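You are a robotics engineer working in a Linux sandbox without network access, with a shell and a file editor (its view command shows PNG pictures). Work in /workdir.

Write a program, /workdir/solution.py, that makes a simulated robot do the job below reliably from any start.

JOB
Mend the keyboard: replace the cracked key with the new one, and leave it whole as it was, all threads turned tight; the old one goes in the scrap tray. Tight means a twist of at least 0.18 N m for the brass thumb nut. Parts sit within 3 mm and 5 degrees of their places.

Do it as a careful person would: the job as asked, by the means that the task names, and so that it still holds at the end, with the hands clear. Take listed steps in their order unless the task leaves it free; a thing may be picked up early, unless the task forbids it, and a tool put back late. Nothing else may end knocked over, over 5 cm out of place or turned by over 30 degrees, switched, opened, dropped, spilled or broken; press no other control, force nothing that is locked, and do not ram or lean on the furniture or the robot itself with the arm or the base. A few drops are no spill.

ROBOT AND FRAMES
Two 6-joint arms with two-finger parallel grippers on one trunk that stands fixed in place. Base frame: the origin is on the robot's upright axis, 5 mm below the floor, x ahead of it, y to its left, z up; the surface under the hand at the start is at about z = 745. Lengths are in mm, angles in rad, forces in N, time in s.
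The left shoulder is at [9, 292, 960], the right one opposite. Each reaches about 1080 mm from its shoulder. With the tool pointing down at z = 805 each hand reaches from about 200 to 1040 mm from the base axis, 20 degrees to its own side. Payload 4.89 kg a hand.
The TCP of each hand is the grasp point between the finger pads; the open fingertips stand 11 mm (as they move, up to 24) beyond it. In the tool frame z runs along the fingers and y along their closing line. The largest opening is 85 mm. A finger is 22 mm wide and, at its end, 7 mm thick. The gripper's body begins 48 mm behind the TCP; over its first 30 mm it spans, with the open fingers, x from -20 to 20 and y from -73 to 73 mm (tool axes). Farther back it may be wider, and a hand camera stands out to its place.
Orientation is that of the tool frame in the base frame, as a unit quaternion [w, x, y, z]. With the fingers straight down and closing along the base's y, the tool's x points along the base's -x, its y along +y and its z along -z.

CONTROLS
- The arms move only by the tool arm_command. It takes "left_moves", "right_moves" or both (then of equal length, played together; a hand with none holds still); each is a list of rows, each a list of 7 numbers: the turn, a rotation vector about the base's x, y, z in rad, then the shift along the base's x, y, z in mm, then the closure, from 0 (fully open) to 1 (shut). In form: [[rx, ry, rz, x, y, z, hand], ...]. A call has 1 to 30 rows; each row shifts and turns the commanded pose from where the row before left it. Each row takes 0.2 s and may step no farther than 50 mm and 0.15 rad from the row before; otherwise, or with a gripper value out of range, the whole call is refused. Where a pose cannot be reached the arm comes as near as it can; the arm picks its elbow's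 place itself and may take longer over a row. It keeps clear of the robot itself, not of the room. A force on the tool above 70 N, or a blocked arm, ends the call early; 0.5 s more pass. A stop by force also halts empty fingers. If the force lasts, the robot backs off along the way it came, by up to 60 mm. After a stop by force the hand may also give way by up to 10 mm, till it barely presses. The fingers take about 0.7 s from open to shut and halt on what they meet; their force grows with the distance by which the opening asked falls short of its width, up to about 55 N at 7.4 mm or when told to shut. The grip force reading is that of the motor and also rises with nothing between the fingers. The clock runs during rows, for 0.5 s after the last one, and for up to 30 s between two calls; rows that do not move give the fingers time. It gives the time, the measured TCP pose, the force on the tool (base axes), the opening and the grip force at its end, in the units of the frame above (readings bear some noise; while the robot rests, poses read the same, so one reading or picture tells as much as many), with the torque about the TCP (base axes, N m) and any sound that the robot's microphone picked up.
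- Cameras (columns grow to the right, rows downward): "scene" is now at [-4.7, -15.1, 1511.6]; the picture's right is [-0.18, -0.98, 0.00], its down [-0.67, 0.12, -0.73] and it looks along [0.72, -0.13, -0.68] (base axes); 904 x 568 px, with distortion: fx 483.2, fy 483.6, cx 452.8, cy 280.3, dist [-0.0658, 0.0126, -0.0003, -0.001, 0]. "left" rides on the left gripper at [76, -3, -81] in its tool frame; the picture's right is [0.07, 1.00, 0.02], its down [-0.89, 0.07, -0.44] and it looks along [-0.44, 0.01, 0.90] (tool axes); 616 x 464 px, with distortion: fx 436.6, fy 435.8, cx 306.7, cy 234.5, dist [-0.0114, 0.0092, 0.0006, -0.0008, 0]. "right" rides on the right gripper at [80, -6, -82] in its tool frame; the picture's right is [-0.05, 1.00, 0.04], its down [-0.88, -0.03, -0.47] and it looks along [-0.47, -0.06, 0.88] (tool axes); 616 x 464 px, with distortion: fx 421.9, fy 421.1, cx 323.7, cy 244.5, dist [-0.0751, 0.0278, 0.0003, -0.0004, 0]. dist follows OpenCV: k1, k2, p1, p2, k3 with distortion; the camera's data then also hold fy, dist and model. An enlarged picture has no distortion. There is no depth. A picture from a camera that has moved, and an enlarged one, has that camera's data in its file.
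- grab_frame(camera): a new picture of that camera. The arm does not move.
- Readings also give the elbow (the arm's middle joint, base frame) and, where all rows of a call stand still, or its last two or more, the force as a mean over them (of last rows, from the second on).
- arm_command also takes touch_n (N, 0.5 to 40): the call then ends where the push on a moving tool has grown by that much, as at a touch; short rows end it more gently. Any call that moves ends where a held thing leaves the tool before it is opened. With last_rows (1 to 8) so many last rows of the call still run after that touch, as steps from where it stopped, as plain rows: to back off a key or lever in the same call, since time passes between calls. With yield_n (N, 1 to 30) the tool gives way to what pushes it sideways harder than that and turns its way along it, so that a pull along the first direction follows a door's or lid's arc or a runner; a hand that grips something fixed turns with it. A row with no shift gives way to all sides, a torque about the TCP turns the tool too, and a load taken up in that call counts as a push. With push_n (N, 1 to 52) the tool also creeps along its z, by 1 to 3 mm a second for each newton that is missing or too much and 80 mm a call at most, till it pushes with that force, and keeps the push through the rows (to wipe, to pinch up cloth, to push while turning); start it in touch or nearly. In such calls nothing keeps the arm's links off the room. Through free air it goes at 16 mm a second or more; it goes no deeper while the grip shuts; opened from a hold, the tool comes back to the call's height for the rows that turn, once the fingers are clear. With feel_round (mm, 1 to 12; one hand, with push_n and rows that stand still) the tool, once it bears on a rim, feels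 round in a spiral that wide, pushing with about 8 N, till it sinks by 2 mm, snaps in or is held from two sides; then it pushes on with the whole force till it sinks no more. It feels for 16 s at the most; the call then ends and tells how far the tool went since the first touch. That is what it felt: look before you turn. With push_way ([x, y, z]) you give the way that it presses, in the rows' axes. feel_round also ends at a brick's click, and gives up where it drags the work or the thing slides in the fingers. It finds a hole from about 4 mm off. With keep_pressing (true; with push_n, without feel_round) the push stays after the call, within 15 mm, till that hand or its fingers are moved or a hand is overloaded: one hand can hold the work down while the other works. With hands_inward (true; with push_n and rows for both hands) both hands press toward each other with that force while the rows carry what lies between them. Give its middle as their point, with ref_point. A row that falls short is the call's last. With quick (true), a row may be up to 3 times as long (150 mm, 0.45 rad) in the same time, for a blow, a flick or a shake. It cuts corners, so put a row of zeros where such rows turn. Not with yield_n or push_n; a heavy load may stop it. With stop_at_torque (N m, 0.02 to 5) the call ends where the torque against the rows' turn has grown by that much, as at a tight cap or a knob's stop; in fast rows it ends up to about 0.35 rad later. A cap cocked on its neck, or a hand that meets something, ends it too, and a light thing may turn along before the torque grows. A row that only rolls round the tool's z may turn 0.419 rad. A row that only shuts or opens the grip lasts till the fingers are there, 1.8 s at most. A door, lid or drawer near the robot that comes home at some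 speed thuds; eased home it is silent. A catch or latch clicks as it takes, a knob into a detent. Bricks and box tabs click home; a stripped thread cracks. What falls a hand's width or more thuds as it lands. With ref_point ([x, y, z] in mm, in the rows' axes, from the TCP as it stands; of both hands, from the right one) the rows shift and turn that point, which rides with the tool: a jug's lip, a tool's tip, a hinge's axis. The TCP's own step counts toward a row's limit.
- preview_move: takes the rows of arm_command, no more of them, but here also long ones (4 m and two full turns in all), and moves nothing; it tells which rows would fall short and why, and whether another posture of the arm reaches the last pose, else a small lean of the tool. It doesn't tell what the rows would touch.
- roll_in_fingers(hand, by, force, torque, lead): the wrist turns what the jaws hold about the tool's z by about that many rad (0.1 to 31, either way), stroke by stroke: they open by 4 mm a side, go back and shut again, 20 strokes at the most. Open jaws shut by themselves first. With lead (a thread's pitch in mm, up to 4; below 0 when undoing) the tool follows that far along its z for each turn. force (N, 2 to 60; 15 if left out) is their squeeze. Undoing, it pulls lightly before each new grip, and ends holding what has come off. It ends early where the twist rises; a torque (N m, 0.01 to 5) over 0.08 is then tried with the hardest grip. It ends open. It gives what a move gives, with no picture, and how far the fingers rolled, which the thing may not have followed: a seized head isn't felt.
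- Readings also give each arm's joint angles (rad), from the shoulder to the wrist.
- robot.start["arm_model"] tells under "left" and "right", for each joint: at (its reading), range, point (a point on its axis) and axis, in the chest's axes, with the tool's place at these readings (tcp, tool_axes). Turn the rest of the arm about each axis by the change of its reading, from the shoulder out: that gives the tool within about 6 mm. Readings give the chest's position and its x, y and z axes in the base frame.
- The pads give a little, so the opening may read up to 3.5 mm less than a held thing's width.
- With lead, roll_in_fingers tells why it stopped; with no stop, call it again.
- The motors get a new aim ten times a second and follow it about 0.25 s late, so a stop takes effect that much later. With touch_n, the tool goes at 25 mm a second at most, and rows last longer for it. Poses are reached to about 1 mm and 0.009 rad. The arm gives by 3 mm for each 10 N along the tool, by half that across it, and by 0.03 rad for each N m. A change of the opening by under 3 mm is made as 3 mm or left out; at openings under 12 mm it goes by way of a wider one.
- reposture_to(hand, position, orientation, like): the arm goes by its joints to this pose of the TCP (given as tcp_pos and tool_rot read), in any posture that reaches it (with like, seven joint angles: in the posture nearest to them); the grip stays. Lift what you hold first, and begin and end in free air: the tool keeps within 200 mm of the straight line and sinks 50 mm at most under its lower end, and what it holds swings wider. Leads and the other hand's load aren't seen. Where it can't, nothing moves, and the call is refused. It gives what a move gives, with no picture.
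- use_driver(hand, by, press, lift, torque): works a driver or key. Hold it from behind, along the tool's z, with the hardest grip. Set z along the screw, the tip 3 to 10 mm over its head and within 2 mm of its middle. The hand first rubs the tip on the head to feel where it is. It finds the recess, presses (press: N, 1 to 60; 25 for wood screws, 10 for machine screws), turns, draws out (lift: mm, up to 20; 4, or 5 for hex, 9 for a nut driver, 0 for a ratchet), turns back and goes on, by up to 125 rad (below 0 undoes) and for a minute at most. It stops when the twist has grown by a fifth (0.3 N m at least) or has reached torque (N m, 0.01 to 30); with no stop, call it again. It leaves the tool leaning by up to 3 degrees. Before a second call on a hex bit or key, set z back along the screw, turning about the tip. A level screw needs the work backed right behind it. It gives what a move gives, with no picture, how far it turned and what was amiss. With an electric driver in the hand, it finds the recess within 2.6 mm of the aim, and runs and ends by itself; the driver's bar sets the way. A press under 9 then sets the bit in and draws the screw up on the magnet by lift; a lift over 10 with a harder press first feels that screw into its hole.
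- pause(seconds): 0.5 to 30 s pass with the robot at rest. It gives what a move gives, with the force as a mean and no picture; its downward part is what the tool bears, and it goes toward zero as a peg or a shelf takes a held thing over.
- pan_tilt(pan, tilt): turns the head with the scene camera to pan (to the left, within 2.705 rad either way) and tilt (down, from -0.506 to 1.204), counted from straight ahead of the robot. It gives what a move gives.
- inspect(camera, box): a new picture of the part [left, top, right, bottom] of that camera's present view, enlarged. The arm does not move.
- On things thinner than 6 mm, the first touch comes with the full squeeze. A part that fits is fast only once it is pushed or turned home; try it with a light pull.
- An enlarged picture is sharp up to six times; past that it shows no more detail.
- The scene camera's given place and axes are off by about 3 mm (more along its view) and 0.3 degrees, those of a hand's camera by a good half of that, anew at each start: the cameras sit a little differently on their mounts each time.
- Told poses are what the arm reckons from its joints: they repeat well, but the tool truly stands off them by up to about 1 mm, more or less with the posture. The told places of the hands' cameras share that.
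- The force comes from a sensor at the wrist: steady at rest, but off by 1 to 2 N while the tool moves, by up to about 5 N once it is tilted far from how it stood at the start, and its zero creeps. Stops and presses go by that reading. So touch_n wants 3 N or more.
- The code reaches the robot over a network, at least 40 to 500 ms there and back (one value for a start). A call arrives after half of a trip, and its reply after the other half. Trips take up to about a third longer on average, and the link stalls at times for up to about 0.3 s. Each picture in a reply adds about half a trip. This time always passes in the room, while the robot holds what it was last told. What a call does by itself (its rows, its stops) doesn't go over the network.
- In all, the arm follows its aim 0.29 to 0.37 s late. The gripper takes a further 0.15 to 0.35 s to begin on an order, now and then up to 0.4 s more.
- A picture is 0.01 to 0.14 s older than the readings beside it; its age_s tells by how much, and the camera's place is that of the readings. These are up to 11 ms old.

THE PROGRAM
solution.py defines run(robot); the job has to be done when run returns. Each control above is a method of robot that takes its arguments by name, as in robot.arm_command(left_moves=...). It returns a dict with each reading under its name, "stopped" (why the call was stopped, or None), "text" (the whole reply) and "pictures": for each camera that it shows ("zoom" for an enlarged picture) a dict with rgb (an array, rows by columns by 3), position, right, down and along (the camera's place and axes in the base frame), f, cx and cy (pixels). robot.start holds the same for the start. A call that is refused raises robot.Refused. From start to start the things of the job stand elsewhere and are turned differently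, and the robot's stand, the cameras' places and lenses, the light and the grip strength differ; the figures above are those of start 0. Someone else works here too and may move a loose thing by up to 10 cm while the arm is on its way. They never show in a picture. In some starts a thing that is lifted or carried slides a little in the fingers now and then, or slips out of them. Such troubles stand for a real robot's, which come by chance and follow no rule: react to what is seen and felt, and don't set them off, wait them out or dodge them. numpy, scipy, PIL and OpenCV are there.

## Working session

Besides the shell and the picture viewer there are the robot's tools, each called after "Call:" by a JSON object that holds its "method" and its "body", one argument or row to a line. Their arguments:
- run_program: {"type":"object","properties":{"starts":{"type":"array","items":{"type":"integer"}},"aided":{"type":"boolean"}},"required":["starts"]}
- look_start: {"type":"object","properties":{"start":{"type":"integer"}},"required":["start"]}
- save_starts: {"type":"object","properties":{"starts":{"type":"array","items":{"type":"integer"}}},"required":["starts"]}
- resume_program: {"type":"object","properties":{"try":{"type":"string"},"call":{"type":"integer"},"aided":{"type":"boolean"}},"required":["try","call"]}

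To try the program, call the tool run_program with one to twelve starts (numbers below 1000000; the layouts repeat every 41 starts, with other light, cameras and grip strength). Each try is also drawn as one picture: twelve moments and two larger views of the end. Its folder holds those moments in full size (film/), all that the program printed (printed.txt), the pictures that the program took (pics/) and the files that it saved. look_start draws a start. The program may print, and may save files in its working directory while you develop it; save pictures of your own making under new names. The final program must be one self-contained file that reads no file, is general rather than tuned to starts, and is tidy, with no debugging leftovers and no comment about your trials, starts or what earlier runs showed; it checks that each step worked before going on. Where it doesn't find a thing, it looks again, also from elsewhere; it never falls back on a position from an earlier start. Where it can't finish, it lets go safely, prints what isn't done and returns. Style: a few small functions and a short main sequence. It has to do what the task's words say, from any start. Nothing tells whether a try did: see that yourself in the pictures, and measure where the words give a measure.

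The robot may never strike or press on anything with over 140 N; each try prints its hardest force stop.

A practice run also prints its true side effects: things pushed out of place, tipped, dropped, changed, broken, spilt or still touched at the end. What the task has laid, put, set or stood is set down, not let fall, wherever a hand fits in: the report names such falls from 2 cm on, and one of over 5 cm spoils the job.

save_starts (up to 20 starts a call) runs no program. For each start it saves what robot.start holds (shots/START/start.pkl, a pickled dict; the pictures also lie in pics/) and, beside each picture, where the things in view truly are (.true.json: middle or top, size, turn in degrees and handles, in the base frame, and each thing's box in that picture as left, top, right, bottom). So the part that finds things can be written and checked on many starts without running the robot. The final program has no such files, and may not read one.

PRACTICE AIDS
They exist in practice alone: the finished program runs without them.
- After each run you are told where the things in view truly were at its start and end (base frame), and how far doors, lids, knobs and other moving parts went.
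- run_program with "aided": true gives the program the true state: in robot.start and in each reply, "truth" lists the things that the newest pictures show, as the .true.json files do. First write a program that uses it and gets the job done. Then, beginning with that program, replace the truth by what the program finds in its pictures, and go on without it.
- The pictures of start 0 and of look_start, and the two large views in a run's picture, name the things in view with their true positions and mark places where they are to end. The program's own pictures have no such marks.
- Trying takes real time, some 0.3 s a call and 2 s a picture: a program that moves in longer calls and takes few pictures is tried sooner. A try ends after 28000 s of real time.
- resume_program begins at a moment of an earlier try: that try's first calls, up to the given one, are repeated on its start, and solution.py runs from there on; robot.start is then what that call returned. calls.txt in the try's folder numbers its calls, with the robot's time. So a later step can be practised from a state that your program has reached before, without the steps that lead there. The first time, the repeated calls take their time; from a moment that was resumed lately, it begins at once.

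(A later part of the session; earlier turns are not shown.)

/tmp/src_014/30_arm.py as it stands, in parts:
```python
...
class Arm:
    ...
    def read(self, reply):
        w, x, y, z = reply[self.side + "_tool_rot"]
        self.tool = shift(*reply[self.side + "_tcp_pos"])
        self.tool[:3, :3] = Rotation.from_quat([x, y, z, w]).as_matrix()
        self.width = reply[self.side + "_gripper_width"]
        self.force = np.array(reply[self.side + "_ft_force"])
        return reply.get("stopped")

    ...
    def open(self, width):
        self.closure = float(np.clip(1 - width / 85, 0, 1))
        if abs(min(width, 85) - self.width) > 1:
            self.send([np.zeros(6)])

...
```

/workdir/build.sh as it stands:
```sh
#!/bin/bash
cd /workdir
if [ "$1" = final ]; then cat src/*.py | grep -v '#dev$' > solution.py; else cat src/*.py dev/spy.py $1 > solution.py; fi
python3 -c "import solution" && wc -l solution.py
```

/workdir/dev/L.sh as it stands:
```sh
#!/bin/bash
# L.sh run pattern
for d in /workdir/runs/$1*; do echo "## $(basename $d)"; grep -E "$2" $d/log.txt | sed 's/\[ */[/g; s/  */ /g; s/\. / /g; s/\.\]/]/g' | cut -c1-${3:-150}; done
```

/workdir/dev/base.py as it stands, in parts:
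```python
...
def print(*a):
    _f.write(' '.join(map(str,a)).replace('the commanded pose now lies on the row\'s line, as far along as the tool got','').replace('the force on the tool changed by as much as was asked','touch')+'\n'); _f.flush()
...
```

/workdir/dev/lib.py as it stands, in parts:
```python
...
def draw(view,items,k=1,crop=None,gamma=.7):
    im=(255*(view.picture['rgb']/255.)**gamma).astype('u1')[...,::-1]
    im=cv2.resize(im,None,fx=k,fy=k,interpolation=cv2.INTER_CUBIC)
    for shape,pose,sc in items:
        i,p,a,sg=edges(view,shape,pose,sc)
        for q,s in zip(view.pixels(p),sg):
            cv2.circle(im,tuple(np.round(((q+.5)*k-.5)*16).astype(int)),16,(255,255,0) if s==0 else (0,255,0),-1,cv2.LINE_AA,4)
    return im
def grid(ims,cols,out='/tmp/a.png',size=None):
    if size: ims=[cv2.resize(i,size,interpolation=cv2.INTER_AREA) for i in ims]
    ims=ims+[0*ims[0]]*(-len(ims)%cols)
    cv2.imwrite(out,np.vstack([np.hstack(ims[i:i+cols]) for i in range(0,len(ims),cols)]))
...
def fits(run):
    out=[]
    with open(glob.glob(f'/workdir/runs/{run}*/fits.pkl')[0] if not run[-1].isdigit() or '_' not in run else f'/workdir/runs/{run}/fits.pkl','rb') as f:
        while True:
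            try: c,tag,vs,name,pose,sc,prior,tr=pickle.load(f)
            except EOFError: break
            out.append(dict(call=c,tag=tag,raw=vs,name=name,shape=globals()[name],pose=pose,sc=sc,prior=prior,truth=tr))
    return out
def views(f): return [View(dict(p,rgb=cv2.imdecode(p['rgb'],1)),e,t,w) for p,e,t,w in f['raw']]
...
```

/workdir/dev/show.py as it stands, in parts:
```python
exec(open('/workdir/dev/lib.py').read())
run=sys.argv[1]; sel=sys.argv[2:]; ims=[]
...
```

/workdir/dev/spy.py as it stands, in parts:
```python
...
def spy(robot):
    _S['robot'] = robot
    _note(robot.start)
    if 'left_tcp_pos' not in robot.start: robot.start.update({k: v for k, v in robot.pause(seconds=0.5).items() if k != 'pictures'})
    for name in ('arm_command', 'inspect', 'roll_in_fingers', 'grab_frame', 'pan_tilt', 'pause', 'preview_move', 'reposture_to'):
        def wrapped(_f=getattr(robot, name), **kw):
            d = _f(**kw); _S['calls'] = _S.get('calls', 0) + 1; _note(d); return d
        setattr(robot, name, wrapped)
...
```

Call:
{"method": "run_program", "body": {
  "starts": [0,1,2,3,4,7,9,16],
  "aided": true
}}

```text
start 0: the program crashed; ended at 376 s after 78 calls; force stops 0; side effects: none; picture: runs/015_start0/film.png
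truly, at the start (base frame, mm): c piano key middle [821.0, -355.0, 792.0], turned 81.0 degrees; c sharp piano key middle [796.0, -341.0, 792.0], turned 81.0 degrees; new key middle [811.0, -120.0, 760.0], turned 84.0 degrees; d sharp piano key middle [801.0, -312.0, 792.0], turned 81.0 degrees; e piano key middle [828.0, -307.0, 792.0], turned 81.0 degrees; f piano key middle [832.0, -283.0, 792.0], turned 81.0 degrees; f sharp piano key middle [807.0, -270.0, 792.0], turned 81.0 degrees; g piano key middle [836.0, -259.0, 792.0], turned 81.0 degrees; g sharp piano key middle [811.0, -242.0, 792.0], turned 81.0 degrees; a piano key middle [840.0, -234.0, 792.0], turned 81.0 degrees; a sharp piano key middle [816.0, -215.0, 792.0], turned 81.0 degrees; b piano key middle [843.0, -210.0, 792.0], turned 81.0 degrees; key stop rail middle [754.0, -271.0, 807.0], turned 81.0 degrees; name board middle [851.0, -286.0, 824.0], turned 81.0 degrees; brass thumb nut middle [739.0, -373.0, 821.0], turned 81.0 degrees; brass thumb nut middle [770.0, -168.0, 821.0], turned 81.0 degrees
truly, at the end (base frame, mm): c piano key middle [821.0, -355.0, 792.0], turned 81.0 degrees; c sharp piano key middle [796.0, -341.0, 792.0], turned 81.0 degrees; new key middle [811.0, -120.0, 760.0], turned 84.0 degrees; d sharp piano key middle [801.0, -312.0, 792.0], turned 81.0 degrees; e piano key middle [828.0, -307.0, 792.0], turned 81.0 degrees; f piano key middle [832.0, -283.0, 792.0], turned 81.0 degrees; f sharp piano key middle [807.0, -270.0, 792.0], turned 81.0 degrees; g piano key middle [836.0, -259.0, 792.0], turned 81.0 degrees; g sharp piano key middle [811.0, -242.0, 792.0], turned 81.0 degrees; a piano key middle [840.0, -234.0, 792.0], turned 81.0 degrees; a sharp piano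 key middle [816.0, -215.0, 792.0], turned 81.0 degrees; b piano key middle [843.0, -210.0, 792.0], turned 81.0 degrees; key stop rail middle [754.0, -271.0, 807.0], turned 81.0 degrees; name board middle [682.0, -640.0, 768.0], turned 81.0 degrees; brass thumb nut middle [712.0, -457.0, 752.0], turned 79.0 degrees; brass thumb nut middle [770.0, -168.0, 821.0], turned 81.0 degrees
Traceback (most recent call last):
  File "solution.py", line 916, in run
    mend(bench)
    ~~~~^^^^^^^
  File "solution.py", line 906, in mend
    persist(bench, bench.take_off, part)
    ~~~~~~~^^^^^^^^^^^^^^^^^^^^^^^^^^^^^
  File "solution.py", line 889, in persist
    return step(*parts)
  File "solution.py", line 864, in take_off
    self.bring(part, self.parking(part), self.lay)
    ~~~~~~~~~~^^^^^^^^^^^^^^^^^^^^^^^^^^^^^^^^^^^^
  File "solution.py", line 850, in bring
    self.locate(part)
    ~~~~~~~~~~~^^^^^^
  File "solution.py", line 694, in locate
    floors = [TABLE_LEVEL + 3] + [-30, -12, 0, 14] * handled
                                 ~~~~~~~~~~~~~~~~~~^~~~~~~~~
TypeError: can't multiply sequence by non-int of type 'numpy.bool'

start 1: the program ran to its end; ended at 138 s after 61 calls; force stops 0; side effects: wk board is still touched; picture: runs/015_start1/film.png
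truly, at the start (base frame, mm): c piano key middle [857.0, -274.0, 790.0], turned 102.0 degrees; c sharp piano key middle [831.0, -270.0, 790.0], turned 102.0 degrees; new key middle [891.0, -24.0, 771.0], turned -89.0 degrees; d sharp piano key middle [825.0, -243.0, 790.0], turned 102.0 degrees; e piano key middle [848.0, -229.0, 790.0], turned 102.0 degrees; f piano key middle [843.0, -207.0, 790.0], turned 102.0 degrees; f sharp piano key middle [817.0, -204.0, 790.0], turned 102.0 degrees; g piano key middle [838.0, -185.0, 790.0], turned 102.0 degrees; g sharp piano key middle [811.0, -179.0, 790.0], turned 102.0 degrees; a piano key middle [834.0, -162.0, 790.0], turned 102.0 degrees; a sharp piano key middle [806.0, -153.0, 790.0], turned 102.0 degrees; b piano key middle [829.0, -140.0, 790.0], turned 102.0 degrees; key stop rail middle [771.0, -222.0, 804.0], turned 102.0 degrees; name board middle [860.0, -203.0, 820.0], turned 102.0 degrees; brass thumb nut middle [791.0, -317.0, 817.0], turned 102.0 degrees; brass thumb nut middle [751.0, -127.0, 817.0], turned 102.0 degrees
truly, at the end (base frame, mm): c piano key middle [857.0, -274.0, 790.0], turned 102.0 degrees; c sharp piano key middle [831.0, -270.0, 790.0], turned 102.0 degrees; new key middle [891.0, -24.0, 771.0], turned -89.0 degrees; d sharp piano key middle [825.0, -243.0, 790.0], turned 102.0 degrees; e piano key middle [848.0, -229.0, 790.0], turned 102.0 degrees; f piano key middle [843.0, -207.0, 790.0], turned 102.0 degrees; f sharp piano key middle [817.0, -204.0, 790.0], turned 102.0 degrees; g piano key middle [838.0, -185.0, 790.0], turned 102.0 degrees; g sharp piano key middle [811.0, -179.0, 790.0], turned 102.0 degrees; a piano key middle [834.0, -162.0, 790.0], turned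 102.0 degrees; a sharp piano key middle [806.0, -153.0, 790.0], turned 102.0 degrees; b piano key middle [829.0, -140.0, 790.0], turned 102.0 degrees; key stop rail middle [771.0, -222.0, 804.0], turned 102.0 degrees; name board middle [875.0, -474.0, 860.0], turned 102.0 degrees; brass thumb nut middle [791.0, -317.0, 817.0], turned 102.0 degrees; brass thumb nut middle [751.0, -127.0, 817.0], turned 102.0 degrees
Not done: the name board is not where it was

start 2: the program ran to its end; ended at 523 s after 109 calls; force stops 0; side effects: the hand isn't clear of wk nut0; picture: runs/015_start2/film.png
truly, at the start (base frame, mm): c piano key middle [488.0, 159.0, 792.0], turned -79.0 degrees; c sharp piano key middle [517.0, 154.0, 792.0], turned -79.0 degrees; new key middle [540.0, -94.0, 759.0], turned 103.0 degrees; d sharp piano key middle [522.0, 124.0, 792.0], turned -79.0 degrees; e piano key middle [497.0, 109.0, 792.0], turned -79.0 degrees; f piano key middle [502.0, 85.0, 792.0], turned -79.0 degrees; f sharp piano key middle [530.0, 81.0, 792.0], turned -79.0 degrees; g piano key middle [506.0, 60.0, 792.0], turned -79.0 degrees; g sharp piano key middle [536.0, 52.0, 792.0], turned -79.0 degrees; a piano key middle [511.0, 35.0, 792.0], turned -79.0 degrees; a sharp piano key middle [541.0, 24.0, 792.0], turned -79.0 degrees; b piano key middle [515.0, 10.0, 792.0], turned -79.0 degrees; key stop rail middle [581.0, 99.0, 808.0], turned -79.0 degrees; name board middle [482.0, 81.0, 825.0], turned -79.0 degrees; brass thumb nut middle [562.0, 205.0, 822.0], turned -79.0 degrees; brass thumb nut middle [601.0, -6.0, 822.0], turned -79.0 degrees
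truly, at the end (base frame, mm): c piano key middle [488.0, 159.0, 792.0], turned -79.0 degrees; c sharp piano key middle [517.0, 154.0, 792.0], turned -79.0 degrees; new key middle [540.0, -94.0, 759.0], turned 103.0 degrees; d sharp piano key middle [522.0, 124.0, 792.0], turned -79.0 degrees; e piano key middle [497.0, 109.0, 792.0], turned -79.0 degrees; f piano key middle [502.0, 85.0, 792.0], turned -79.0 degrees; f sharp piano key middle [530.0, 81.0, 792.0], turned -79.0 degrees; g piano key middle [506.0, 60.0, 792.0], turned -79.0 degrees; g sharp piano key middle [536.0, 52.0, 792.0], turned -79.0 degrees; a piano key middle [511.0, 35.0, 792.0], turned -79.0 degrees; a sharp piano key middle [541.0, 24.0, 792.0], turned -79.0 degrees; b piano key middle [515.0, 10.0, 792.0], turned -79.0 degrees; key stop rail middle [581.0, 99.0, 808.0], turned -79.0 degrees; name board middle [471.0, 395.0, 768.0], turned -79.0 degrees; brass thumb nut middle [562.0, 205.0, 829.0], turned -132.0 degrees; brass thumb nut middle [601.0, -6.0, 822.0], turned -79.0 degrees
Not done: the thumb nut did not come off

start 3: the program ran to its end; ended at 787 s after 128 calls; force stops 0; side effects: the hand isn't clear of wk nut1; picture: runs/015_start3/film.png
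truly, at the start (base frame, mm): c piano key middle [795.0, -196.0, 790.0], turned 97.0 degrees; c sharp piano key middle [767.0, -189.0, 790.0], turned 97.0 degrees; new key middle [720.0, 69.0, 766.0], turned 109.0 degrees; d sharp piano key middle [763.0, -159.0, 790.0], turned 97.0 degrees; e piano key middle [790.0, -145.0, 790.0], turned 97.0 degrees; f piano key middle [787.0, -120.0, 790.0], turned 97.0 degrees; f sharp piano key middle [758.0, -114.0, 790.0], turned 97.0 degrees; g piano key middle [784.0, -95.0, 790.0], turned 97.0 degrees; g sharp piano key middle [755.0, -86.0, 790.0], turned 97.0 degrees; a piano key middle [781.0, -70.0, 790.0], turned 97.0 degrees; a sharp piano key middle [751.0, -57.0, 790.0], turned 97.0 degrees; b piano key middle [778.0, -45.0, 790.0], turned 97.0 degrees; key stop rail middle [705.0, -129.0, 806.0], turned 97.0 degrees; name board middle [806.0, -118.0, 824.0], turned 97.0 degrees; brass thumb nut middle [718.0, -237.0, 820.0], turned 97.0 degrees; brass thumb nut middle [693.0, -22.0, 820.0], turned 97.0 degrees
truly, at the end (base frame, mm): c piano key middle [795.0, -196.0, 790.0], turned 97.0 degrees; c sharp piano key middle [767.0, -189.0, 790.0], turned 97.0 degrees; new key middle [720.0, 69.0, 766.0], turned 109.0 degrees; d sharp piano key middle [763.0, -159.0, 790.0], turned 97.0 degrees; e piano key middle [790.0, -145.0, 790.0], turned 97.0 degrees; f piano key middle [787.0, -120.0, 790.0], turned 97.0 degrees; f sharp piano key middle [758.0, -114.0, 790.0], turned 97.0 degrees; g piano key middle [784.0, -95.0, 790.0], turned 97.0 degrees; g sharp piano key middle [755.0, -86.0, 790.0], turned 97.0 degrees; a piano key middle [781.0, -70.0, 790.0], turned 97.0 degrees; a sharp piano key middle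 [751.0, -57.0, 790.0], turned 97.0 degrees; b piano key middle [778.0, -45.0, 790.0], turned 97.0 degrees; key stop rail middle [705.0, -129.0, 806.0], turned 97.0 degrees; name board middle [796.0, -434.0, 765.0], turned 96.0 degrees; brass thumb nut middle [855.0, -321.0, 749.0], turned -83.0 degrees; brass thumb nut middle [693.0, -22.0, 826.0], turned -95.0 degrees
Not done: the thumb nut did not come off

start 4: the program ran to its end; ended at 338 s after 75 calls; force stops 0; side effects: none; picture: runs/015_start4/film.png
truly, at the start (base frame, mm): c piano key middle [860.0, -209.0, 783.0], turned 102.0 degrees; c sharp piano key middle [833.0, -205.0, 784.0], turned 102.0 degrees; new key middle [850.0, 80.0, 765.0], turned 90.0 degrees; d sharp piano key middle [827.0, -177.0, 784.0], turned 102.0 degrees; e piano key middle [851.0, -163.0, 783.0], turned 102.0 degrees; f piano key middle [846.0, -140.0, 783.0], turned 102.0 degrees; f sharp piano key middle [819.0, -137.0, 784.0], turned 102.0 degrees; g piano key middle [841.0, -117.0, 783.0], turned 102.0 degrees; g sharp piano key middle [813.0, -110.0, 784.0], turned 102.0 degrees; a piano key middle [836.0, -93.0, 783.0], turned 102.0 degrees; a sharp piano key middle [808.0, -84.0, 784.0], turned 102.0 degrees; b piano key middle [831.0, -70.0, 783.0], turned 102.0 degrees; key stop rail middle [771.0, -155.0, 799.0], turned 102.0 degrees; name board middle [864.0, -136.0, 815.0], turned 102.0 degrees; brass thumb nut middle [792.0, -254.0, 812.0], turned 102.0 degrees; brass thumb nut middle [751.0, -57.0, 812.0], turned 102.0 degrees
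truly, at the end (base frame, mm): c piano key middle [860.0, -209.0, 783.0], turned 102.0 degrees; c sharp piano key middle [833.0, -205.0, 784.0], turned 102.0 degrees; new key middle [850.0, 80.0, 765.0], turned 90.0 degrees; d sharp piano key middle [827.0, -177.0, 784.0], turned 102.0 degrees; e piano key middle [851.0, -163.0, 783.0], turned 102.0 degrees; f piano key middle [846.0, -140.0, 783.0], turned 102.0 degrees; f sharp piano key middle [819.0, -137.0, 784.0], turned 102.0 degrees; g piano key middle [841.0, -117.0, 783.0], turned 102.0 degrees; g sharp piano key middle [813.0, -110.0, 784.0], turned 102.0 degrees; a piano key middle [836.0, -93.0, 783.0], turned 102.0 degrees; a sharp piano key middle [808.0, -84.0, 784.0], turned 102.0 degrees; b piano key middle [831.0, -70.0, 783.0], turned 102.0 degrees; key stop rail middle [771.0, -155.0, 799.0], turned 102.0 degrees; name board middle [879.0, -422.0, 761.0], turned 102.0 degrees; brass thumb nut middle [925.0, -318.0, 745.0], turned 102.0 degrees; brass thumb nut middle [751.0, -57.0, 812.0], turned 102.0 degrees
Not done: the thumb nut or its place is out of reach

start 7: the program crashed; ended at 679 s after 168 calls; force stops 0; side effects: none; picture: runs/015_start7/film.png
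truly, at the start (base frame, mm): c piano key middle [739.0, -126.0, 779.0], turned -125.0 degrees; c sharp piano key middle [754.0, -148.0, 780.0], turned -125.0 degrees; new key middle [651.0, -374.0, 759.0], turned -136.0 degrees; d sharp piano key middle [738.0, -170.0, 780.0], turned -125.0 degrees; e piano key middle [713.0, -163.0, 779.0], turned -125.0 degrees; f piano key middle [700.0, -182.0, 779.0], turned -125.0 degrees; f sharp piano key middle [716.0, -203.0, 780.0], turned -125.0 degrees; g piano key middle [688.0, -200.0, 779.0], turned -125.0 degrees; g sharp piano key middle [702.0, -224.0, 780.0], turned -125.0 degrees; a piano key middle [675.0, -219.0, 779.0], turned -125.0 degrees; a sharp piano key middle [687.0, -245.0, 780.0], turned -125.0 degrees; b piano key middle [662.0, -238.0, 779.0], turned -125.0 degrees; key stop rail middle [760.0, -223.0, 794.0], turned -125.0 degrees; name board middle [686.0, -172.0, 810.0], turned -125.0 degrees; brass thumb nut middle [814.0, -144.0, 806.0], turned -125.0 degrees; brass thumb nut middle [706.0, -302.0, 806.0], turned -125.0 degrees
truly, at the end (base frame, mm): c piano key middle [739.0, -126.0, 779.0], turned -125.0 degrees; c sharp piano key middle [754.0, -148.0, 780.0], turned -125.0 degrees; new key middle [651.0, -374.0, 759.0], turned -136.0 degrees; d sharp piano key middle [738.0, -170.0, 780.0], turned -125.0 degrees; e piano key middle [713.0, -163.0, 779.0], turned -125.0 degrees; f piano key middle [700.0, -182.0, 779.0], turned -125.0 degrees; f sharp piano key middle [716.0, -203.0, 780.0], turned -125.0 degrees; g piano key middle [688.0, -200.0, 779.0], turned -125.0 degrees; g sharp piano key middle [702.0, -224.0, 780.0], turned -125.0 degrees; a piano key middle [675.0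, -219.0, 779.0], turned -125.0 degrees; a sharp piano key middle [687.0, -245.0, 780.0], turned -125.0 degrees; b piano key middle [662.0, -238.0, 779.0], turned -125.0 degrees; key stop rail middle [925.0, -8.0, 742.0], turned -125.0 degrees; name board middle [767.0, 94.0, 758.0], turned -125.0 degrees; brass thumb nut middle [771.0, -11.0, 743.0], turned -125.0 degrees; brass thumb nut middle [823.0, -47.0, 743.0], turned -125.0 degrees
Traceback (most recent call last):
  File "solution.py", line 916, in run
    mend(bench)
    ~~~~^^^^^^^
  File "solution.py", line 909, in mend
    persist(bench, bench.put_on, part)
    ~~~~~~~^^^^^^^^^^^^^^^^^^^^^^^^^^^
  File "solution.py", line 889, in persist
    return step(*parts)
  File "solution.py", line 868, in put_on
    self.bring(part, [self.keyboard @ part.seat @ about for about in turns], self.mount)
    ~~~~~~~~~~^^^^^^^^^^^^^^^^^^^^^^^^^^^^^^^^^^^^^^^^^^^^^^^^^^^^^^^^^^^^^^^^^^^^^^^^^^
  File "solution.py", line 850, in bring
    self.locate(part)
    ~~~~~~~~~~~^^^^^^
  File "solution.py", line 694, in locate
    floors = [TABLE_LEVEL + 3] + [-30, -12, 0, 14] * handled
                                 ~~~~~~~~~~~~~~~~~~^~~~~~~~~
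TypeError: can't multiply sequence by non-int of type 'numpy.bool'

start 9: the program crashed; ended at 1131 s after 252 calls; force stops 0; side effects: none; picture: runs/015_start9/film.png
truly, at the start (base frame, mm): c piano key middle [787.0, -243.0, 788.0], turned 80.0 degrees; c sharp piano key middle [762.0, -228.0, 789.0], turned 80.0 degrees; new key middle [693.0, 49.0, 769.0], turned -101.0 degrees; d sharp piano key middle [767.0, -198.0, 789.0], turned 80.0 degrees; e piano key middle [796.0, -193.0, 788.0], turned 80.0 degrees; f piano key middle [800.0, -168.0, 788.0], turned 80.0 degrees; f sharp piano key middle [775.0, -154.0, 789.0], turned 80.0 degrees; g piano key middle [805.0, -143.0, 788.0], turned 80.0 degrees; g sharp piano key middle [780.0, -126.0, 789.0], turned 80.0 degrees; a piano key middle [809.0, -118.0, 788.0], turned 80.0 degrees; a sharp piano key middle [784.0, -97.0, 789.0], turned 80.0 degrees; b piano key middle [813.0, -93.0, 788.0], turned 80.0 degrees; key stop rail middle [720.0, -154.0, 805.0], turned 80.0 degrees; name board middle [820.0, -171.0, 822.0], turned 80.0 degrees; brass thumb nut middle [701.0, -261.0, 819.0], turned 80.0 degrees; brass thumb nut middle [738.0, -47.0, 819.0], turned 80.0 degrees
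truly, at the end (base frame, mm): c piano key middle [787.0, -243.0, 788.0], turned 80.0 degrees; c sharp piano key middle [762.0, -228.0, 789.0], turned 80.0 degrees; new key middle [791.0, -218.0, 788.0], turned 80.0 degrees; d sharp piano key middle [767.0, -198.0, 789.0], turned 80.0 degrees; e piano key middle [796.0, -193.0, 788.0], turned 80.0 degrees; f piano key middle [800.0, -168.0, 788.0], turned 80.0 degrees; f sharp piano key middle [775.0, -154.0, 789.0], turned 80.0 degrees; g piano key middle [805.0, -143.0, 788.0], turned 80.0 degrees; g sharp piano key middle [780.0, -126.0, 789.0], turned 80.0 degrees; a piano key middle [809.0, -118.0, 788.0], turned 80.0 degrees; a sharp piano key middle [784.0, -97.0, 789.0], turned 80.0 degrees; b piano key middle [813.0, -93.0, 788.0], turned 80.0 degrees; key stop rail middle [721.0, -154.0, 805.0], turned 80.0 degrees; name board middle [637.0, -542.0, 764.0], turned 80.0 degrees; brass thumb nut middle [640.0, -302.0, 747.0], turned 179.0 degrees; brass thumb nut middle [738.0, -367.0, 747.0], turned -100.0 degrees
Traceback (most recent call last):
  File "solution.py", line 916, in run
    mend(bench)
    ~~~~^^^^^^^
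  File "solution.py", line 909, in mend
    persist(bench, bench.put_on, part)
    ~~~~~~~^^^^^^^^^^^^^^^^^^^^^^^^^^^
  File "solution.py", line 889, in persist
    return step(*parts)
  File "solution.py", line 868, in put_on
    self.bring(part, [self.keyboard @ part.seat @ about for about in turns], self.mount)
    ~~~~~~~~~~^^^^^^^^^^^^^^^^^^^^^^^^^^^^^^^^^^^^^^^^^^^^^^^^^^^^^^^^^^^^^^^^^^^^^^^^^^
  File "solution.py", line 850, in bring
    self.locate(part)
    ~~~~~~~~~~~^^^^^^
  File "solution.py", line 694, in locate
    floors = [TABLE_LEVEL + 3] + [-30, -12, 0, 14] * handled
                                 ~~~~~~~~~~~~~~~~~~^~~~~~~~~
TypeError: can't multiply sequence by non-int of type 'numpy.bool'

start 16: the program ran to its end; ended at 879 s after 223 calls; force stops 0; side effects: the hand isn't clear of wk d; picture: runs/015_start16/film.png
truly, at the start (base frame, mm): c piano key middle [858.0, -226.0, 785.0], turned 81.0 degrees; c sharp piano key middle [832.0, -212.0, 785.0], turned 81.0 degrees; new key middle [894.0, 2.0, 755.0], turned -100.0 degrees; d sharp piano key middle [837.0, -182.0, 785.0], turned 81.0 degrees; e piano key middle [865.0, -177.0, 785.0], turned 81.0 degrees; f piano key middle [869.0, -152.0, 785.0], turned 81.0 degrees; f sharp piano key middle [843.0, -139.0, 785.0], turned 81.0 degrees; g piano key middle [873.0, -127.0, 785.0], turned 81.0 degrees; g sharp piano key middle [847.0, -111.0, 785.0], turned 81.0 degrees; a piano key middle [876.0, -103.0, 785.0], turned 81.0 degrees; a sharp piano key middle [852.0, -83.0, 785.0], turned 81.0 degrees; b piano key middle [880.0, -78.0, 785.0], turned 81.0 degrees; key stop rail middle [789.0, -140.0, 801.0], turned 81.0 degrees; name board middle [888.0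, -155.0, 818.0], turned 81.0 degrees; brass thumb nut middle [774.0, -245.0, 814.0], turned 81.0 degrees; brass thumb nut middle [805.0, -35.0, 814.0], turned 81.0 degrees
truly, at the end (base frame, mm): c piano key middle [858.0, -226.0, 785.0], turned 81.0 degrees; c sharp piano key middle [832.0, -212.0, 785.0], turned 81.0 degrees; new key middle [894.0, 2.0, 755.0], turned -100.0 degrees; d sharp piano key middle [837.0, -182.0, 785.0], turned 81.0 degrees; e piano key middle [865.0, -177.0, 785.0], turned 81.0 degrees; f piano key middle [869.0, -152.0, 785.0], turned 81.0 degrees; f sharp piano key middle [843.0, -139.0, 785.0], turned 81.0 degrees; g piano key middle [873.0, -127.0, 785.0], turned 81.0 degrees; g sharp piano key middle [847.0, -111.0, 785.0], turned 81.0 degrees; a piano key middle [876.0, -103.0, 785.0], turned 81.0 degrees; a sharp piano key middle [852.0, -83.0, 785.0], turned 81.0 degrees; b piano key middle [880.0, -78.0, 785.0], turned 81.0 degrees; key stop rail middle [864.0, -468.0, 743.0], turned 81.0 degrees; name board middle [716.0, -519.0, 761.0], turned 81.0 degrees; brass thumb nut middle [800.0, -426.0, 744.0], turned -99.0 degrees; brass thumb nut middle [813.0, -348.0, 744.0], turned 81.0 degrees
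Not done: the fingers met something over the new key
```

```bash
cd /workdir; for s in 0 1 2 3 4 7 9; do echo "## $s"; grep -E 'bring|TROUBLE|confirm|roll|STOP|SOUND|spotted|mounted' runs/015_start$s/log.txt | grep -B3 -A2 -m3 TROUBLE | sed 's/\[ */[/g; s/  */ /g; s/\. / /g; s/\.\]/]/g' | cut -c1-140; done
```

```text
## 0
 60 335 roll it has come off its thread and is still held [738.9, -373.7, 849.5] 25.200 {'fingers rolled': -12.566}
 65 344 confirm thumb nut 0.620 moved [0.2 8.8 -0 -0.1 0.4 1 ] ERR [-0 0.6 -0.1] tilt 1
 71 358 confirm thumb nut 0.100 moved [-0.2 0.4 -0 -1.6 -0 0.1] ERR [-9.5 1.3 -0.2] tilt 0
 71 358 !! TROUBLE the thumb nut is not where it was
## 1
 35 100 == bring name board right lean [-0 -0 0] to [-273.7 -49 -14.5]
 39 108 confirm name board 0.380 moved [0 0 3.5 -5.8 -0.6 -1.8] ERR [-5.3 -2.1 -1.2] tilt 0
 46 123 confirm name board 0.080 moved [-0.4 13 -3.1 0.3 0.1 2.1] ERR [-5.5 -0.4 0.2] tilt 0
 46 123 !! TROUBLE the name board is not where it was
 49 125 confirm name board 0.070 moved [-0.5 13 -1.1 1 -0.2 3.8] ERR [-4.5 -0.3 2.2] tilt 0
 49 125 !! TROUBLE the name board is not where it was
 52 128 confirm name board 0.060 moved [0 10.3 1.3 0.3 -0.2 -12.6] ERR [-5.2 -0.5 -14.1] tilt 0
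 52 128 !! TROUBLE the name board is not where it was
 55 131 confirm name board 0.090 moved [-0.4 13.2 -1.4 0.9 0.1 2 ] ERR [-4.7 -0.3 0.4] tilt 0
 55 131 !! TROUBLE the name board is not where it was
## 2
 62 271 roll None [561.3, 205.9, 847.5] 39.300 {'fingers rolled': -12.566}
 63 335 roll None [561.5, 206.2, 849.8] 39.300 {'fingers rolled': -12.566}
 64 377 roll the twist at the wrist rose to the torque asked for [562.5, 205.6, 850.7] 39.700 {'fingers rolled': -4.747}
 64 377 !! TROUBLE the thumb nut did not come off
 66 381 == bring thumb nut left lean [0 -0 0] to [-204.2 -123.5 -49.2]
 70 384 confirm thumb nut 0.500 moved [0 0 -0 0.2 3.8 0.2] ERR [-0.5 3.4 -5.7] tilt 0
 75 408 roll the twist at the wrist rose to the torque asked for [563.5, 208.5, 842.5] 39.300 {'fingers rolled': -0.576}
 75 408 !! TROUBLE the thumb nut did not come off
 77 412 == bring thumb nut left lean [0 -0 0] to [-204.2 -123.5 -49.2]
 81 416 confirm thumb nut 0.540 moved [0 0 -0 0.1 0.1 0.2] ERR [-0.4 3.5 -5.5] tilt 0
 83 436 roll the twist at the wrist rose to the torque asked for [563.7, 209.0, 842.0] 39.300 {'fingers rolled': -0.576}
 83 436 !! TROUBLE the thumb nut did not come off
 85 440 == bring thumb nut left lean [0 -0 0] to [-204.2 -123.5 -49.2]
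 89 444 confirm thumb nut 0.490 moved [0 0 -0 0 -0.1 0.1] ERR [-0.4 3.4 -5.4] tilt 0
## 3
 83 554 roll None [693.7, -22.6, 844.4] 38.900 {'fingers rolled': -12.566}
 84 620 roll None [694.0, -22.0, 847.3] 38.900 {'fingers rolled': -12.566}
 85 643 roll the twist at the wrist rose to the torque asked for [694.2, -22.1, 847.2] 38.900 {'fingers rolled': -0.017}
 85 643 !! TROUBLE the thumb nut did not come off
 87 647 == bring thumb nut right lean [0 -0 0] to [-288 -124.9 -49.7]
 91 651 confirm thumb nut 0.470 moved [0 0 -0 -0.1 -3.5 0.1] ERR [-0.4 -3.6 -5 ] tilt 0
 94 672 roll the twist at the wrist rose to the torque asked for [696.4, -21.0, 839.5] 38.900 {'fingers rolled': -0.105}
 94 672 !! TROUBLE the thumb nut did not come off
 96 676 == bring thumb nut right lean [0 -0 0] to [-288 -124.9 -49.7]
 100 681 confirm thumb nut 0.490 moved [0 0 0 0.4 -0.1 -0.2] ERR [-0 -3.7 -5.2] tilt 0
 102 700 roll the twist at the wrist rose to the torque asked for [697.3, -21.1, 840.8] 38.900 {'fingers rolled': -0.087}
 102 700 !! TROUBLE the thumb nut did not come off
 104 704 == bring thumb nut right lean [0 -0 0] to [-288 -124.9 -49.7]
 108 708 confirm thumb nut 0.480 moved [0 0 0 -0 -0 0] ERR [-0 -3.7 -5.1] tilt 0
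## 4
 64 315 roll it has come off its thread and is still held [791.3, -253.4, 843.8] 24.400 {'fingers rolled': -6.283}
 69 324 confirm thumb nut 0.510 moved [-0.5 -18.2 0 -0.4 0.2 -3.5] ERR [-0.4 0 0 ] tilt 1
 75 337 confirm thumb nut 0.570 moved [-3.8 0.4 -0 -0.4 -1 -1.2] ERR [-0.1 -0.1 -0.5] tilt 0
 75 337 !! TROUBLE the thumb nut or its place is out of reach
 75 337 !! TROUBLE the thumb nut or its place is out of reach
 75 337 !! TROUBLE the thumb nut or its place is out of reach
 75 337 !! TROUBLE the thumb nut or its place is out of reach
 75 337 !! TROUBLE the thumb nut or its place is out of reach
## 7
 157 653 spotted new key 3 [317.8 -68.3 -24.4] -1.841 0.339 ERR [18.1 139.3 22.9] tilt 4
 157 653 == bring new key right lean [0 0 -0] to [-45.1 -63.1 0 ]
 161 662 confirm new key 0.250 moved [-0 0 1 0.3 0.2 -0 ] ERR [18.5 139.5 22.8] tilt 4
 161 662 !! TROUBLE the new key is not where it was
## 9
 232 1092 mounted stop rail [6.5 -5.3 3 0.1 0.2 -0.4]
 232 1092 == bring thumb nut right lean [-0 -0 0] to [-108.1 0 21.7]
 235 1097 confirm thumb nut 0.630 moved [0 0 0 0 -0.1 -0.7] ERR [-0.1 0.3 -0.1] tilt 0
 239 1108 !! TROUBLE the fingers missed the thumb nut
 241 1113 == bring thumb nut right lean [-0 -0 0] to [-108.1 0 21.7]
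 245 1117 confirm thumb nut 0.120 moved [0 0 -0 0.1 0.9 -0 ] ERR [-46.3 -36.3 -0.3] tilt 0
 245 1117 !! TROUBLE the thumb nut is not where it was
```

```bash
cd /workdir && L() { awk -v a=$2 -v b=$3 '$1>=a && $1<=b' runs/015_start$1/log.txt | grep -v travel | sed 's/\[ */[/g; s/  */ /g; s/\. / /g; s/\.\]/]/g' | cut -c1-150; echo; }; L 0 65 71; L 1 0 39; L 7 135 161; L 9 235 240; dev/L.sh 015_start16 'spotted|TROUBLE|new key|lower' | sed -n '10,24p'; dev/L.sh 015 'parking' | awk '{printf "%s ", $0} END {print ""}' | sed 's/parking//g; s/thumb nut/N/g; s/name board/B/g; s/stop rail/R/g' | cut -c1-1500
```

```text
 65 344 look 0.25 0.58 [0 0 0.1 0.1 -0.7 0 ] [-0.2 -0.6 -0 ]
 65 344 confirm thumb nut 0.620 moved [0.2 8.8 -0 -0.1 0.4 1 ] ERR [-0 0.6 -0.1] tilt 1
 67 353 lower 10.700 [-0.7 0.8 1.6] 25.200
 71 358 look 0.36 0.63 [0 0 -0.4 0.4 0.1 -0 ] [-0.4 0.1 0 ]
 71 358 confirm thumb nut 0.100 moved [-0.2 0.4 -0 -1.6 -0 0.1] ERR [-9.5 1.3 -0.2] tilt 0
 71 358 !! TROUBLE the thumb nut is not where it was
 71 358 parking thumb nut [1, 1, 1, 1, 1, 1, 1]

 8 11 scene keyboard [778.9 -231.9 804.8] 1.783 0.992 0.569
 20 49 calibrate right 6 [771.7 -220.9 804.4] 1.777 0.980 0.555 [0.8 -0.8 -0.2 1.2 0 -2.3]
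 33 92 calibrate left 6 [771.9 -221.2 803.9] 1.781 0.980 0.561 [0.5 0.8 -0.1 0.9 -0.5 -2.6]
 35 100 scene error [-1.8 0.5 0.1 0.8 1.2 1.3]
 35 100 parking name board [0, 1, 1, 0, 1, 1, 1, 0]
 35 100 == bring name board right lean [-0 -0 0] to [-273.7 -49 -14.5]
 39 108 look 0.67 0.23 [0 0 -2.7 -0.3 -0.3 1.2] [1.3 0.9 0 ]
 39 108 confirm name board 0.380 moved [0 0 3.5 -5.8 -0.6 -1.8] ERR [-5.3 -2.1 -1.2] tilt 0

 137 614 look 0.00 0.48 [0 0 -0 0 0 0] [-0.7 -0.1 0 ]
 137 614 confirm cracked key 0.700 moved [-1.2 18.2 4.7 -0.7 0.4 0.4] no truth
 139 614 look 0.00 0.59 [0 0 -0 0 0 0] [0.1 -0.7 -0 ]
 139 614 confirm scrap tray 0.430 moved [-0 -0 0.9 -1.7 -1 0.2] no truth
 141 623 lower 9.000 [-0.5 -0.3 2.7] 12.400
 145 628 look 0.00 0.50 [0 0 -0 0 0 0] [-0.8 -0.3 -0 ]
 145 628 confirm cracked key 0.730 moved [33.3 15.5 -3.2 0.2 -1.2 -1.1] no truth
 150 635 spotted new key 1 [316.6 -67.6 -24.8] 1.296 0.408 ERR [-35.6 -142.7 -4.1] tilt 4
 150 635 spotted new key 1 [-163.6 -8.6 -25.7] -0.084 0.275 ERR [-357.7 -34.2 -5 ] tilt 4
 157 653 spotted new key 3 [317.8 -68.3 -24.4] -1.841 0.339 ERR [18.1 139.3 22.9] tilt 4
 157 653 == bring new key right lean [0 0 -0] to [-45.1 -63.1 0 ]
 161 662 look 0.00 0.46 [0 0 0 -0 1 0.2] [-0.8 -0.3 0 ]
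 161 662 confirm new key 0.250 moved [-0 0 1 0.3 0.2 -0 ] ERR [18.5 139.5 22.8] tilt 4
 161 662 !! TROUBLE the new key is not where it was

 235 1097 look 0.38 0.48 [0 0 -1.1 -0.5 0.7 -0.4] [0.9 0.8 0 ]
 235 1097 confirm thumb nut 0.630 moved [0 0 0 0 -0.1 -0.7] ERR [-0.1 0.3 -0.1] tilt 0
 238 1106 lower 1.400 [0.2 -0.1 0.8] 38.500
 239 1108 grip thumb nut 0.000 26.045
 239 1108 !! TROUBLE the fingers missed the thumb nut

 117 660 spotted scrap tray 1 [349.4 -72.7 -34.2] 1.795 0.487 no truth
 117 660 spotted scrap tray 1 [-270.7 -47 -34.8] 3.128 0.327 no truth
 123 675 spotted scrap tray 3 [350.7 -76.9 -36.7] 1.797 0.535 no truth
 129 692 lower -0.200 [0.1 0.8 0.6] 17.900
 136 708 lower 10.500 [0 0.9 1.3] 13.600
 147 730 lower 0.300 [0.7 -0.5 0.7] 25.300
 156 748 lower 12.000 [0.1 -0.4 0.6] 13.600
 164 759 spotted new key 1 [159.5 -89.7 -29 ] -1.587 0.401 ERR [-1.9 4.1 0.7] tilt 16
 164 759 spotted new key 1 [-360.8 -121.3 -28.2] -3.064 0.320 ERR [507.4 0.2 1.6] tilt 16
 171 777 spotted new key 3 [160.5 -90.5 -30.2] -1.603 0.619 ERR [-1.2 0.9 0.4] tilt 16
 171 777 parking new key [1, 1]
 171 777 == bring new key left lean [-0.1 0 0 ] to [37.2 47.9 25.5]
 175 785 confirm new key 0.610 moved [0 -0 -2.9 0.5 -0.1 -1.1] ERR [-0.7 0.8 -0.7] tilt 16
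 177 792 lower 11.700 [0.6 0.3 1.6] 25.300
 177 792 !! TROUBLE the fingers met something over the new key
## 015_start0  29 84  B [1, 1, 1, 1, 1, 1, 1, 1]  49 126  N [1, 1, 1, 1, 1, 1, 1]  71 358  N [1, 1, 1, 1, 1, 1, 1] ## 015_start1  35 100  B [0, 1, 1, 0, 1, 1, 1, 0]  46 123  B [0, 1, 1, 0, 1, 1, 1, 0]  49 125  B [0, 1, 1, 0, 1, 1, 1, 0]  52 128  B [0, 1, 1, 0, 1, 1, 1, 0]  55 131  B [0, 1, 1, 0, 1, 1, 1, 0]  58 134  B [0, 1, 1, 0, 1, 1, 1, 0] ## 015_start16  35 94  B [1, 1, 1, 0, 1, 1, 1, 1]  52 129  N [1, 1, 1, 0, 1, 1, 1]  74 384  N [1, 1, 1, 0, 1, 1]  95 618  R [1, 1, 1, 1]  123 675  cracked key [1, 1]  171 777  new key [1, 1]  179 797  new key [1, 1]  187 813  new key [1, 1]  195 829  new key [1, 1]  205 847  new key [1, 1]  215 865  new key [1, 1] ## 015_start2  35 89  B [1, 1, 1, 1, 1, 1, 1, 1]  53 124  N [1, 1, 1, 1, 1, 1]  66 381  N [1, 1, 1, 1, 1, 1]  77 412  N [1, 1, 1, 1, 1, 1]  85 440  N [1, 1, 1, 1, 1, 1]  95 470  N [1, 1, 1, 1, 1, 1]  103 499  N [1, 1, 1, 1, 1, 1] ## 015_start3  35 100  B [1, 1, 1, 0, 1, 1, 1, 0]  53 141  N [1, 1, 1, 1, 1, 1]  74 400  N [1, 1, 1, 1, 1]  87 647  N [1, 1, 1, 1, 1]  96 676  N [1, 1, 1, 1, 1]  104 704  N [1, 1, 1, 1, 1]  112 732  N [1, 1, 1, 1, 1]  120 760  N [1, 1, 1, 1, 1] ## 015_start4  35 96  B [1, 1, 1, 0, 1, 1, 1, 0]  53 133  N [1, 1, 0, 1, 1, 0]  75 337  N [1, 0, 1, 1, 0]  75 337  N [1, 0, 1, 1, 0]  75 337  N [1, 0, 1, 1, 0]  75 337  N [1, 0, 1, 1, 0]  75 337  N [1, 0, 1, 1, 0]  75 337  N [1, 0, 1, 1, 0]  75 337  N [1, 0, 1, 1, 0]  75 337  N [1, 0, 1, 1, 0]  75 337  N [1, 0, 1, 1, 0]  75 337  N [1, 0, 1, 1, 0]  75 337  N [1, 
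```

```bash
cd /workdir && cat > dev/pick.py <<'E'
# pick.py run:call[:tag] ...   overlays of chosen fits
exec(open('/workdir/dev/lib.py').read())
ims=[]
for a in sys.argv[1:]:
    run,call,*tag=a.split(':')
    for f in fits(run):
        if f['call']==int(call) and (f['tag'] in tag if tag else f['tag']!='seat'):
            for v in views(f):
                im=draw(v,[(f['shape'],f['pose'],f['sc'])]); cv2.putText(im,f"{run} {f['call']} {f['tag']}",(5,20),0,.7,(0,255,255),2); ims.append(im)
n=len(ims); cols=min(n,3) if n<=6 else 4 if n<=16 else 5
grid(ims,cols,size=(520,390) if n<=6 else (440,330) if n<=16 else (360,270))
E
python3 dev/pick.py 015_start0:71 015_start1:39 015_start1:46 015_start7:157 015_start9:245
```

```text
(no output)
```

View /tmp/a.png

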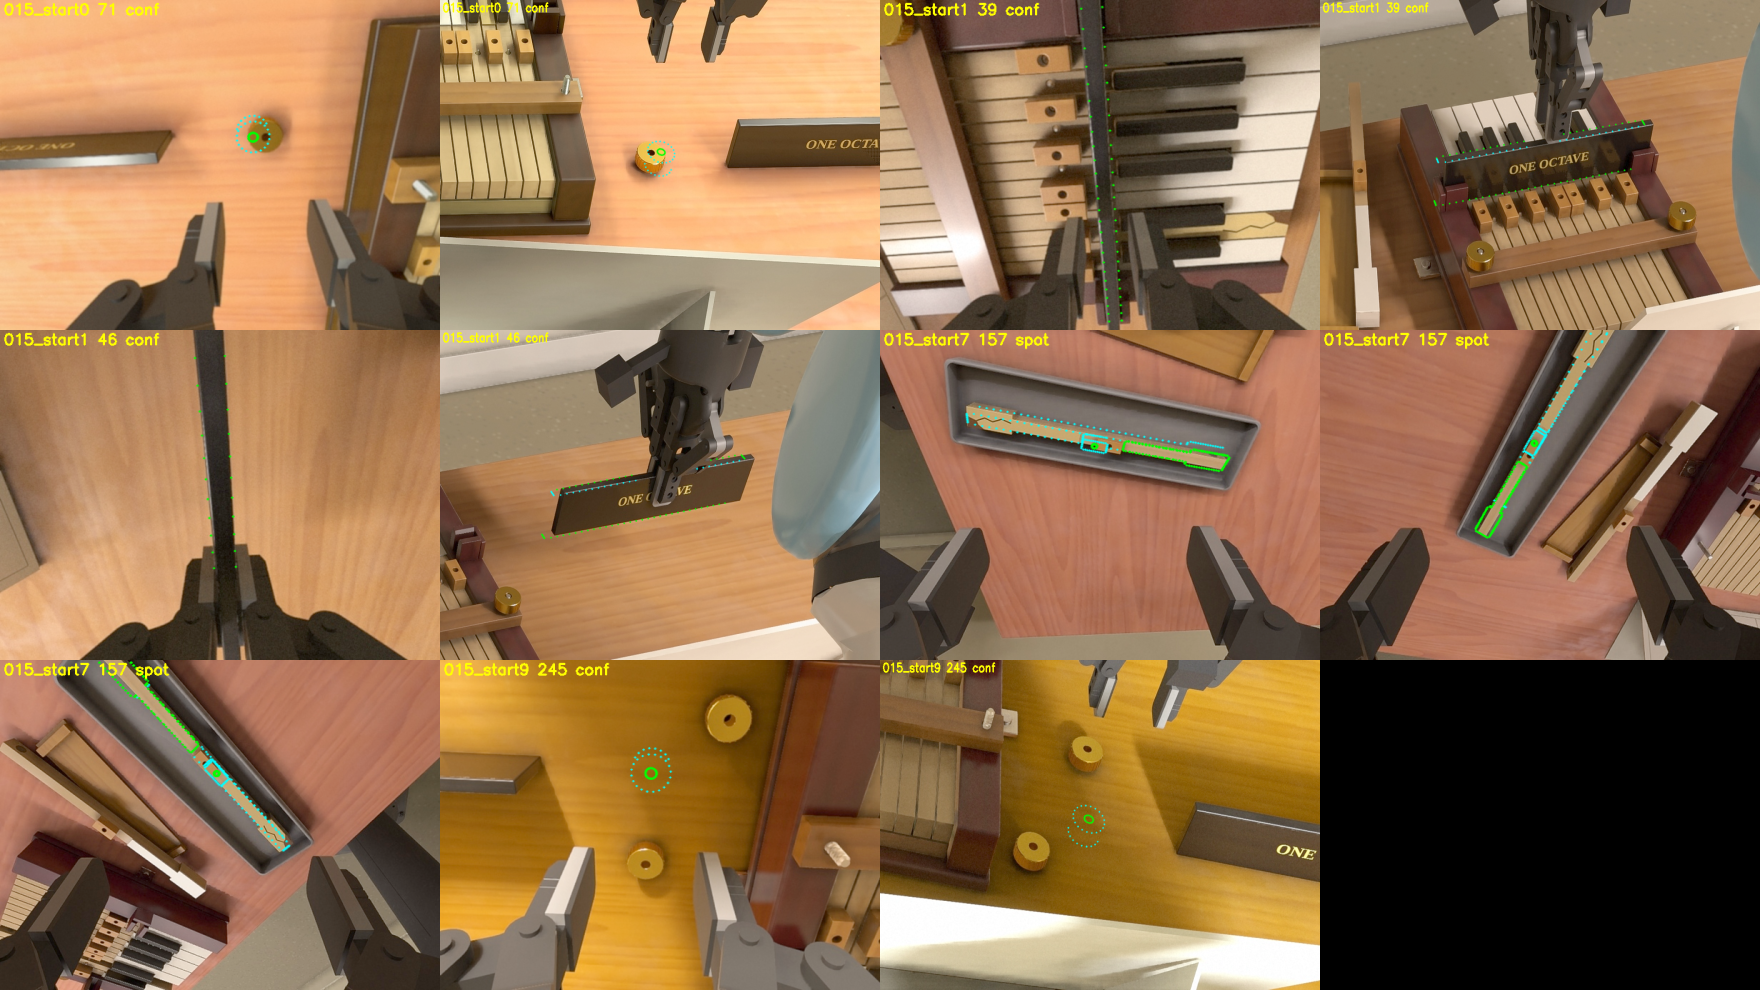

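```bash
cd /workdir && python3 dev/pick.py 015_start3:91 015_start16:171 015_start16:175 015_start1:39:seat; cat > /tmp/e.py <<'E'

def run(robot):
    spy(robot)
    side='right'
    def show(r): print({k:v for k,v in r.items() if k.startswith(side) and 'elbow' not in k or k in('stopped','time','fingers rolled')})
    show(robot.start)
    for i in range(3):
        r=robot.roll_in_fingers(hand=side, by=-7, force=15, torque=0.6, lead=-1); show(r)
        if i==0: print(r['text'][:300])
        if 'come off' in str(r['stopped']): break
E
./build.sh /tmp/e.py
```

```text
974 solution.py
```

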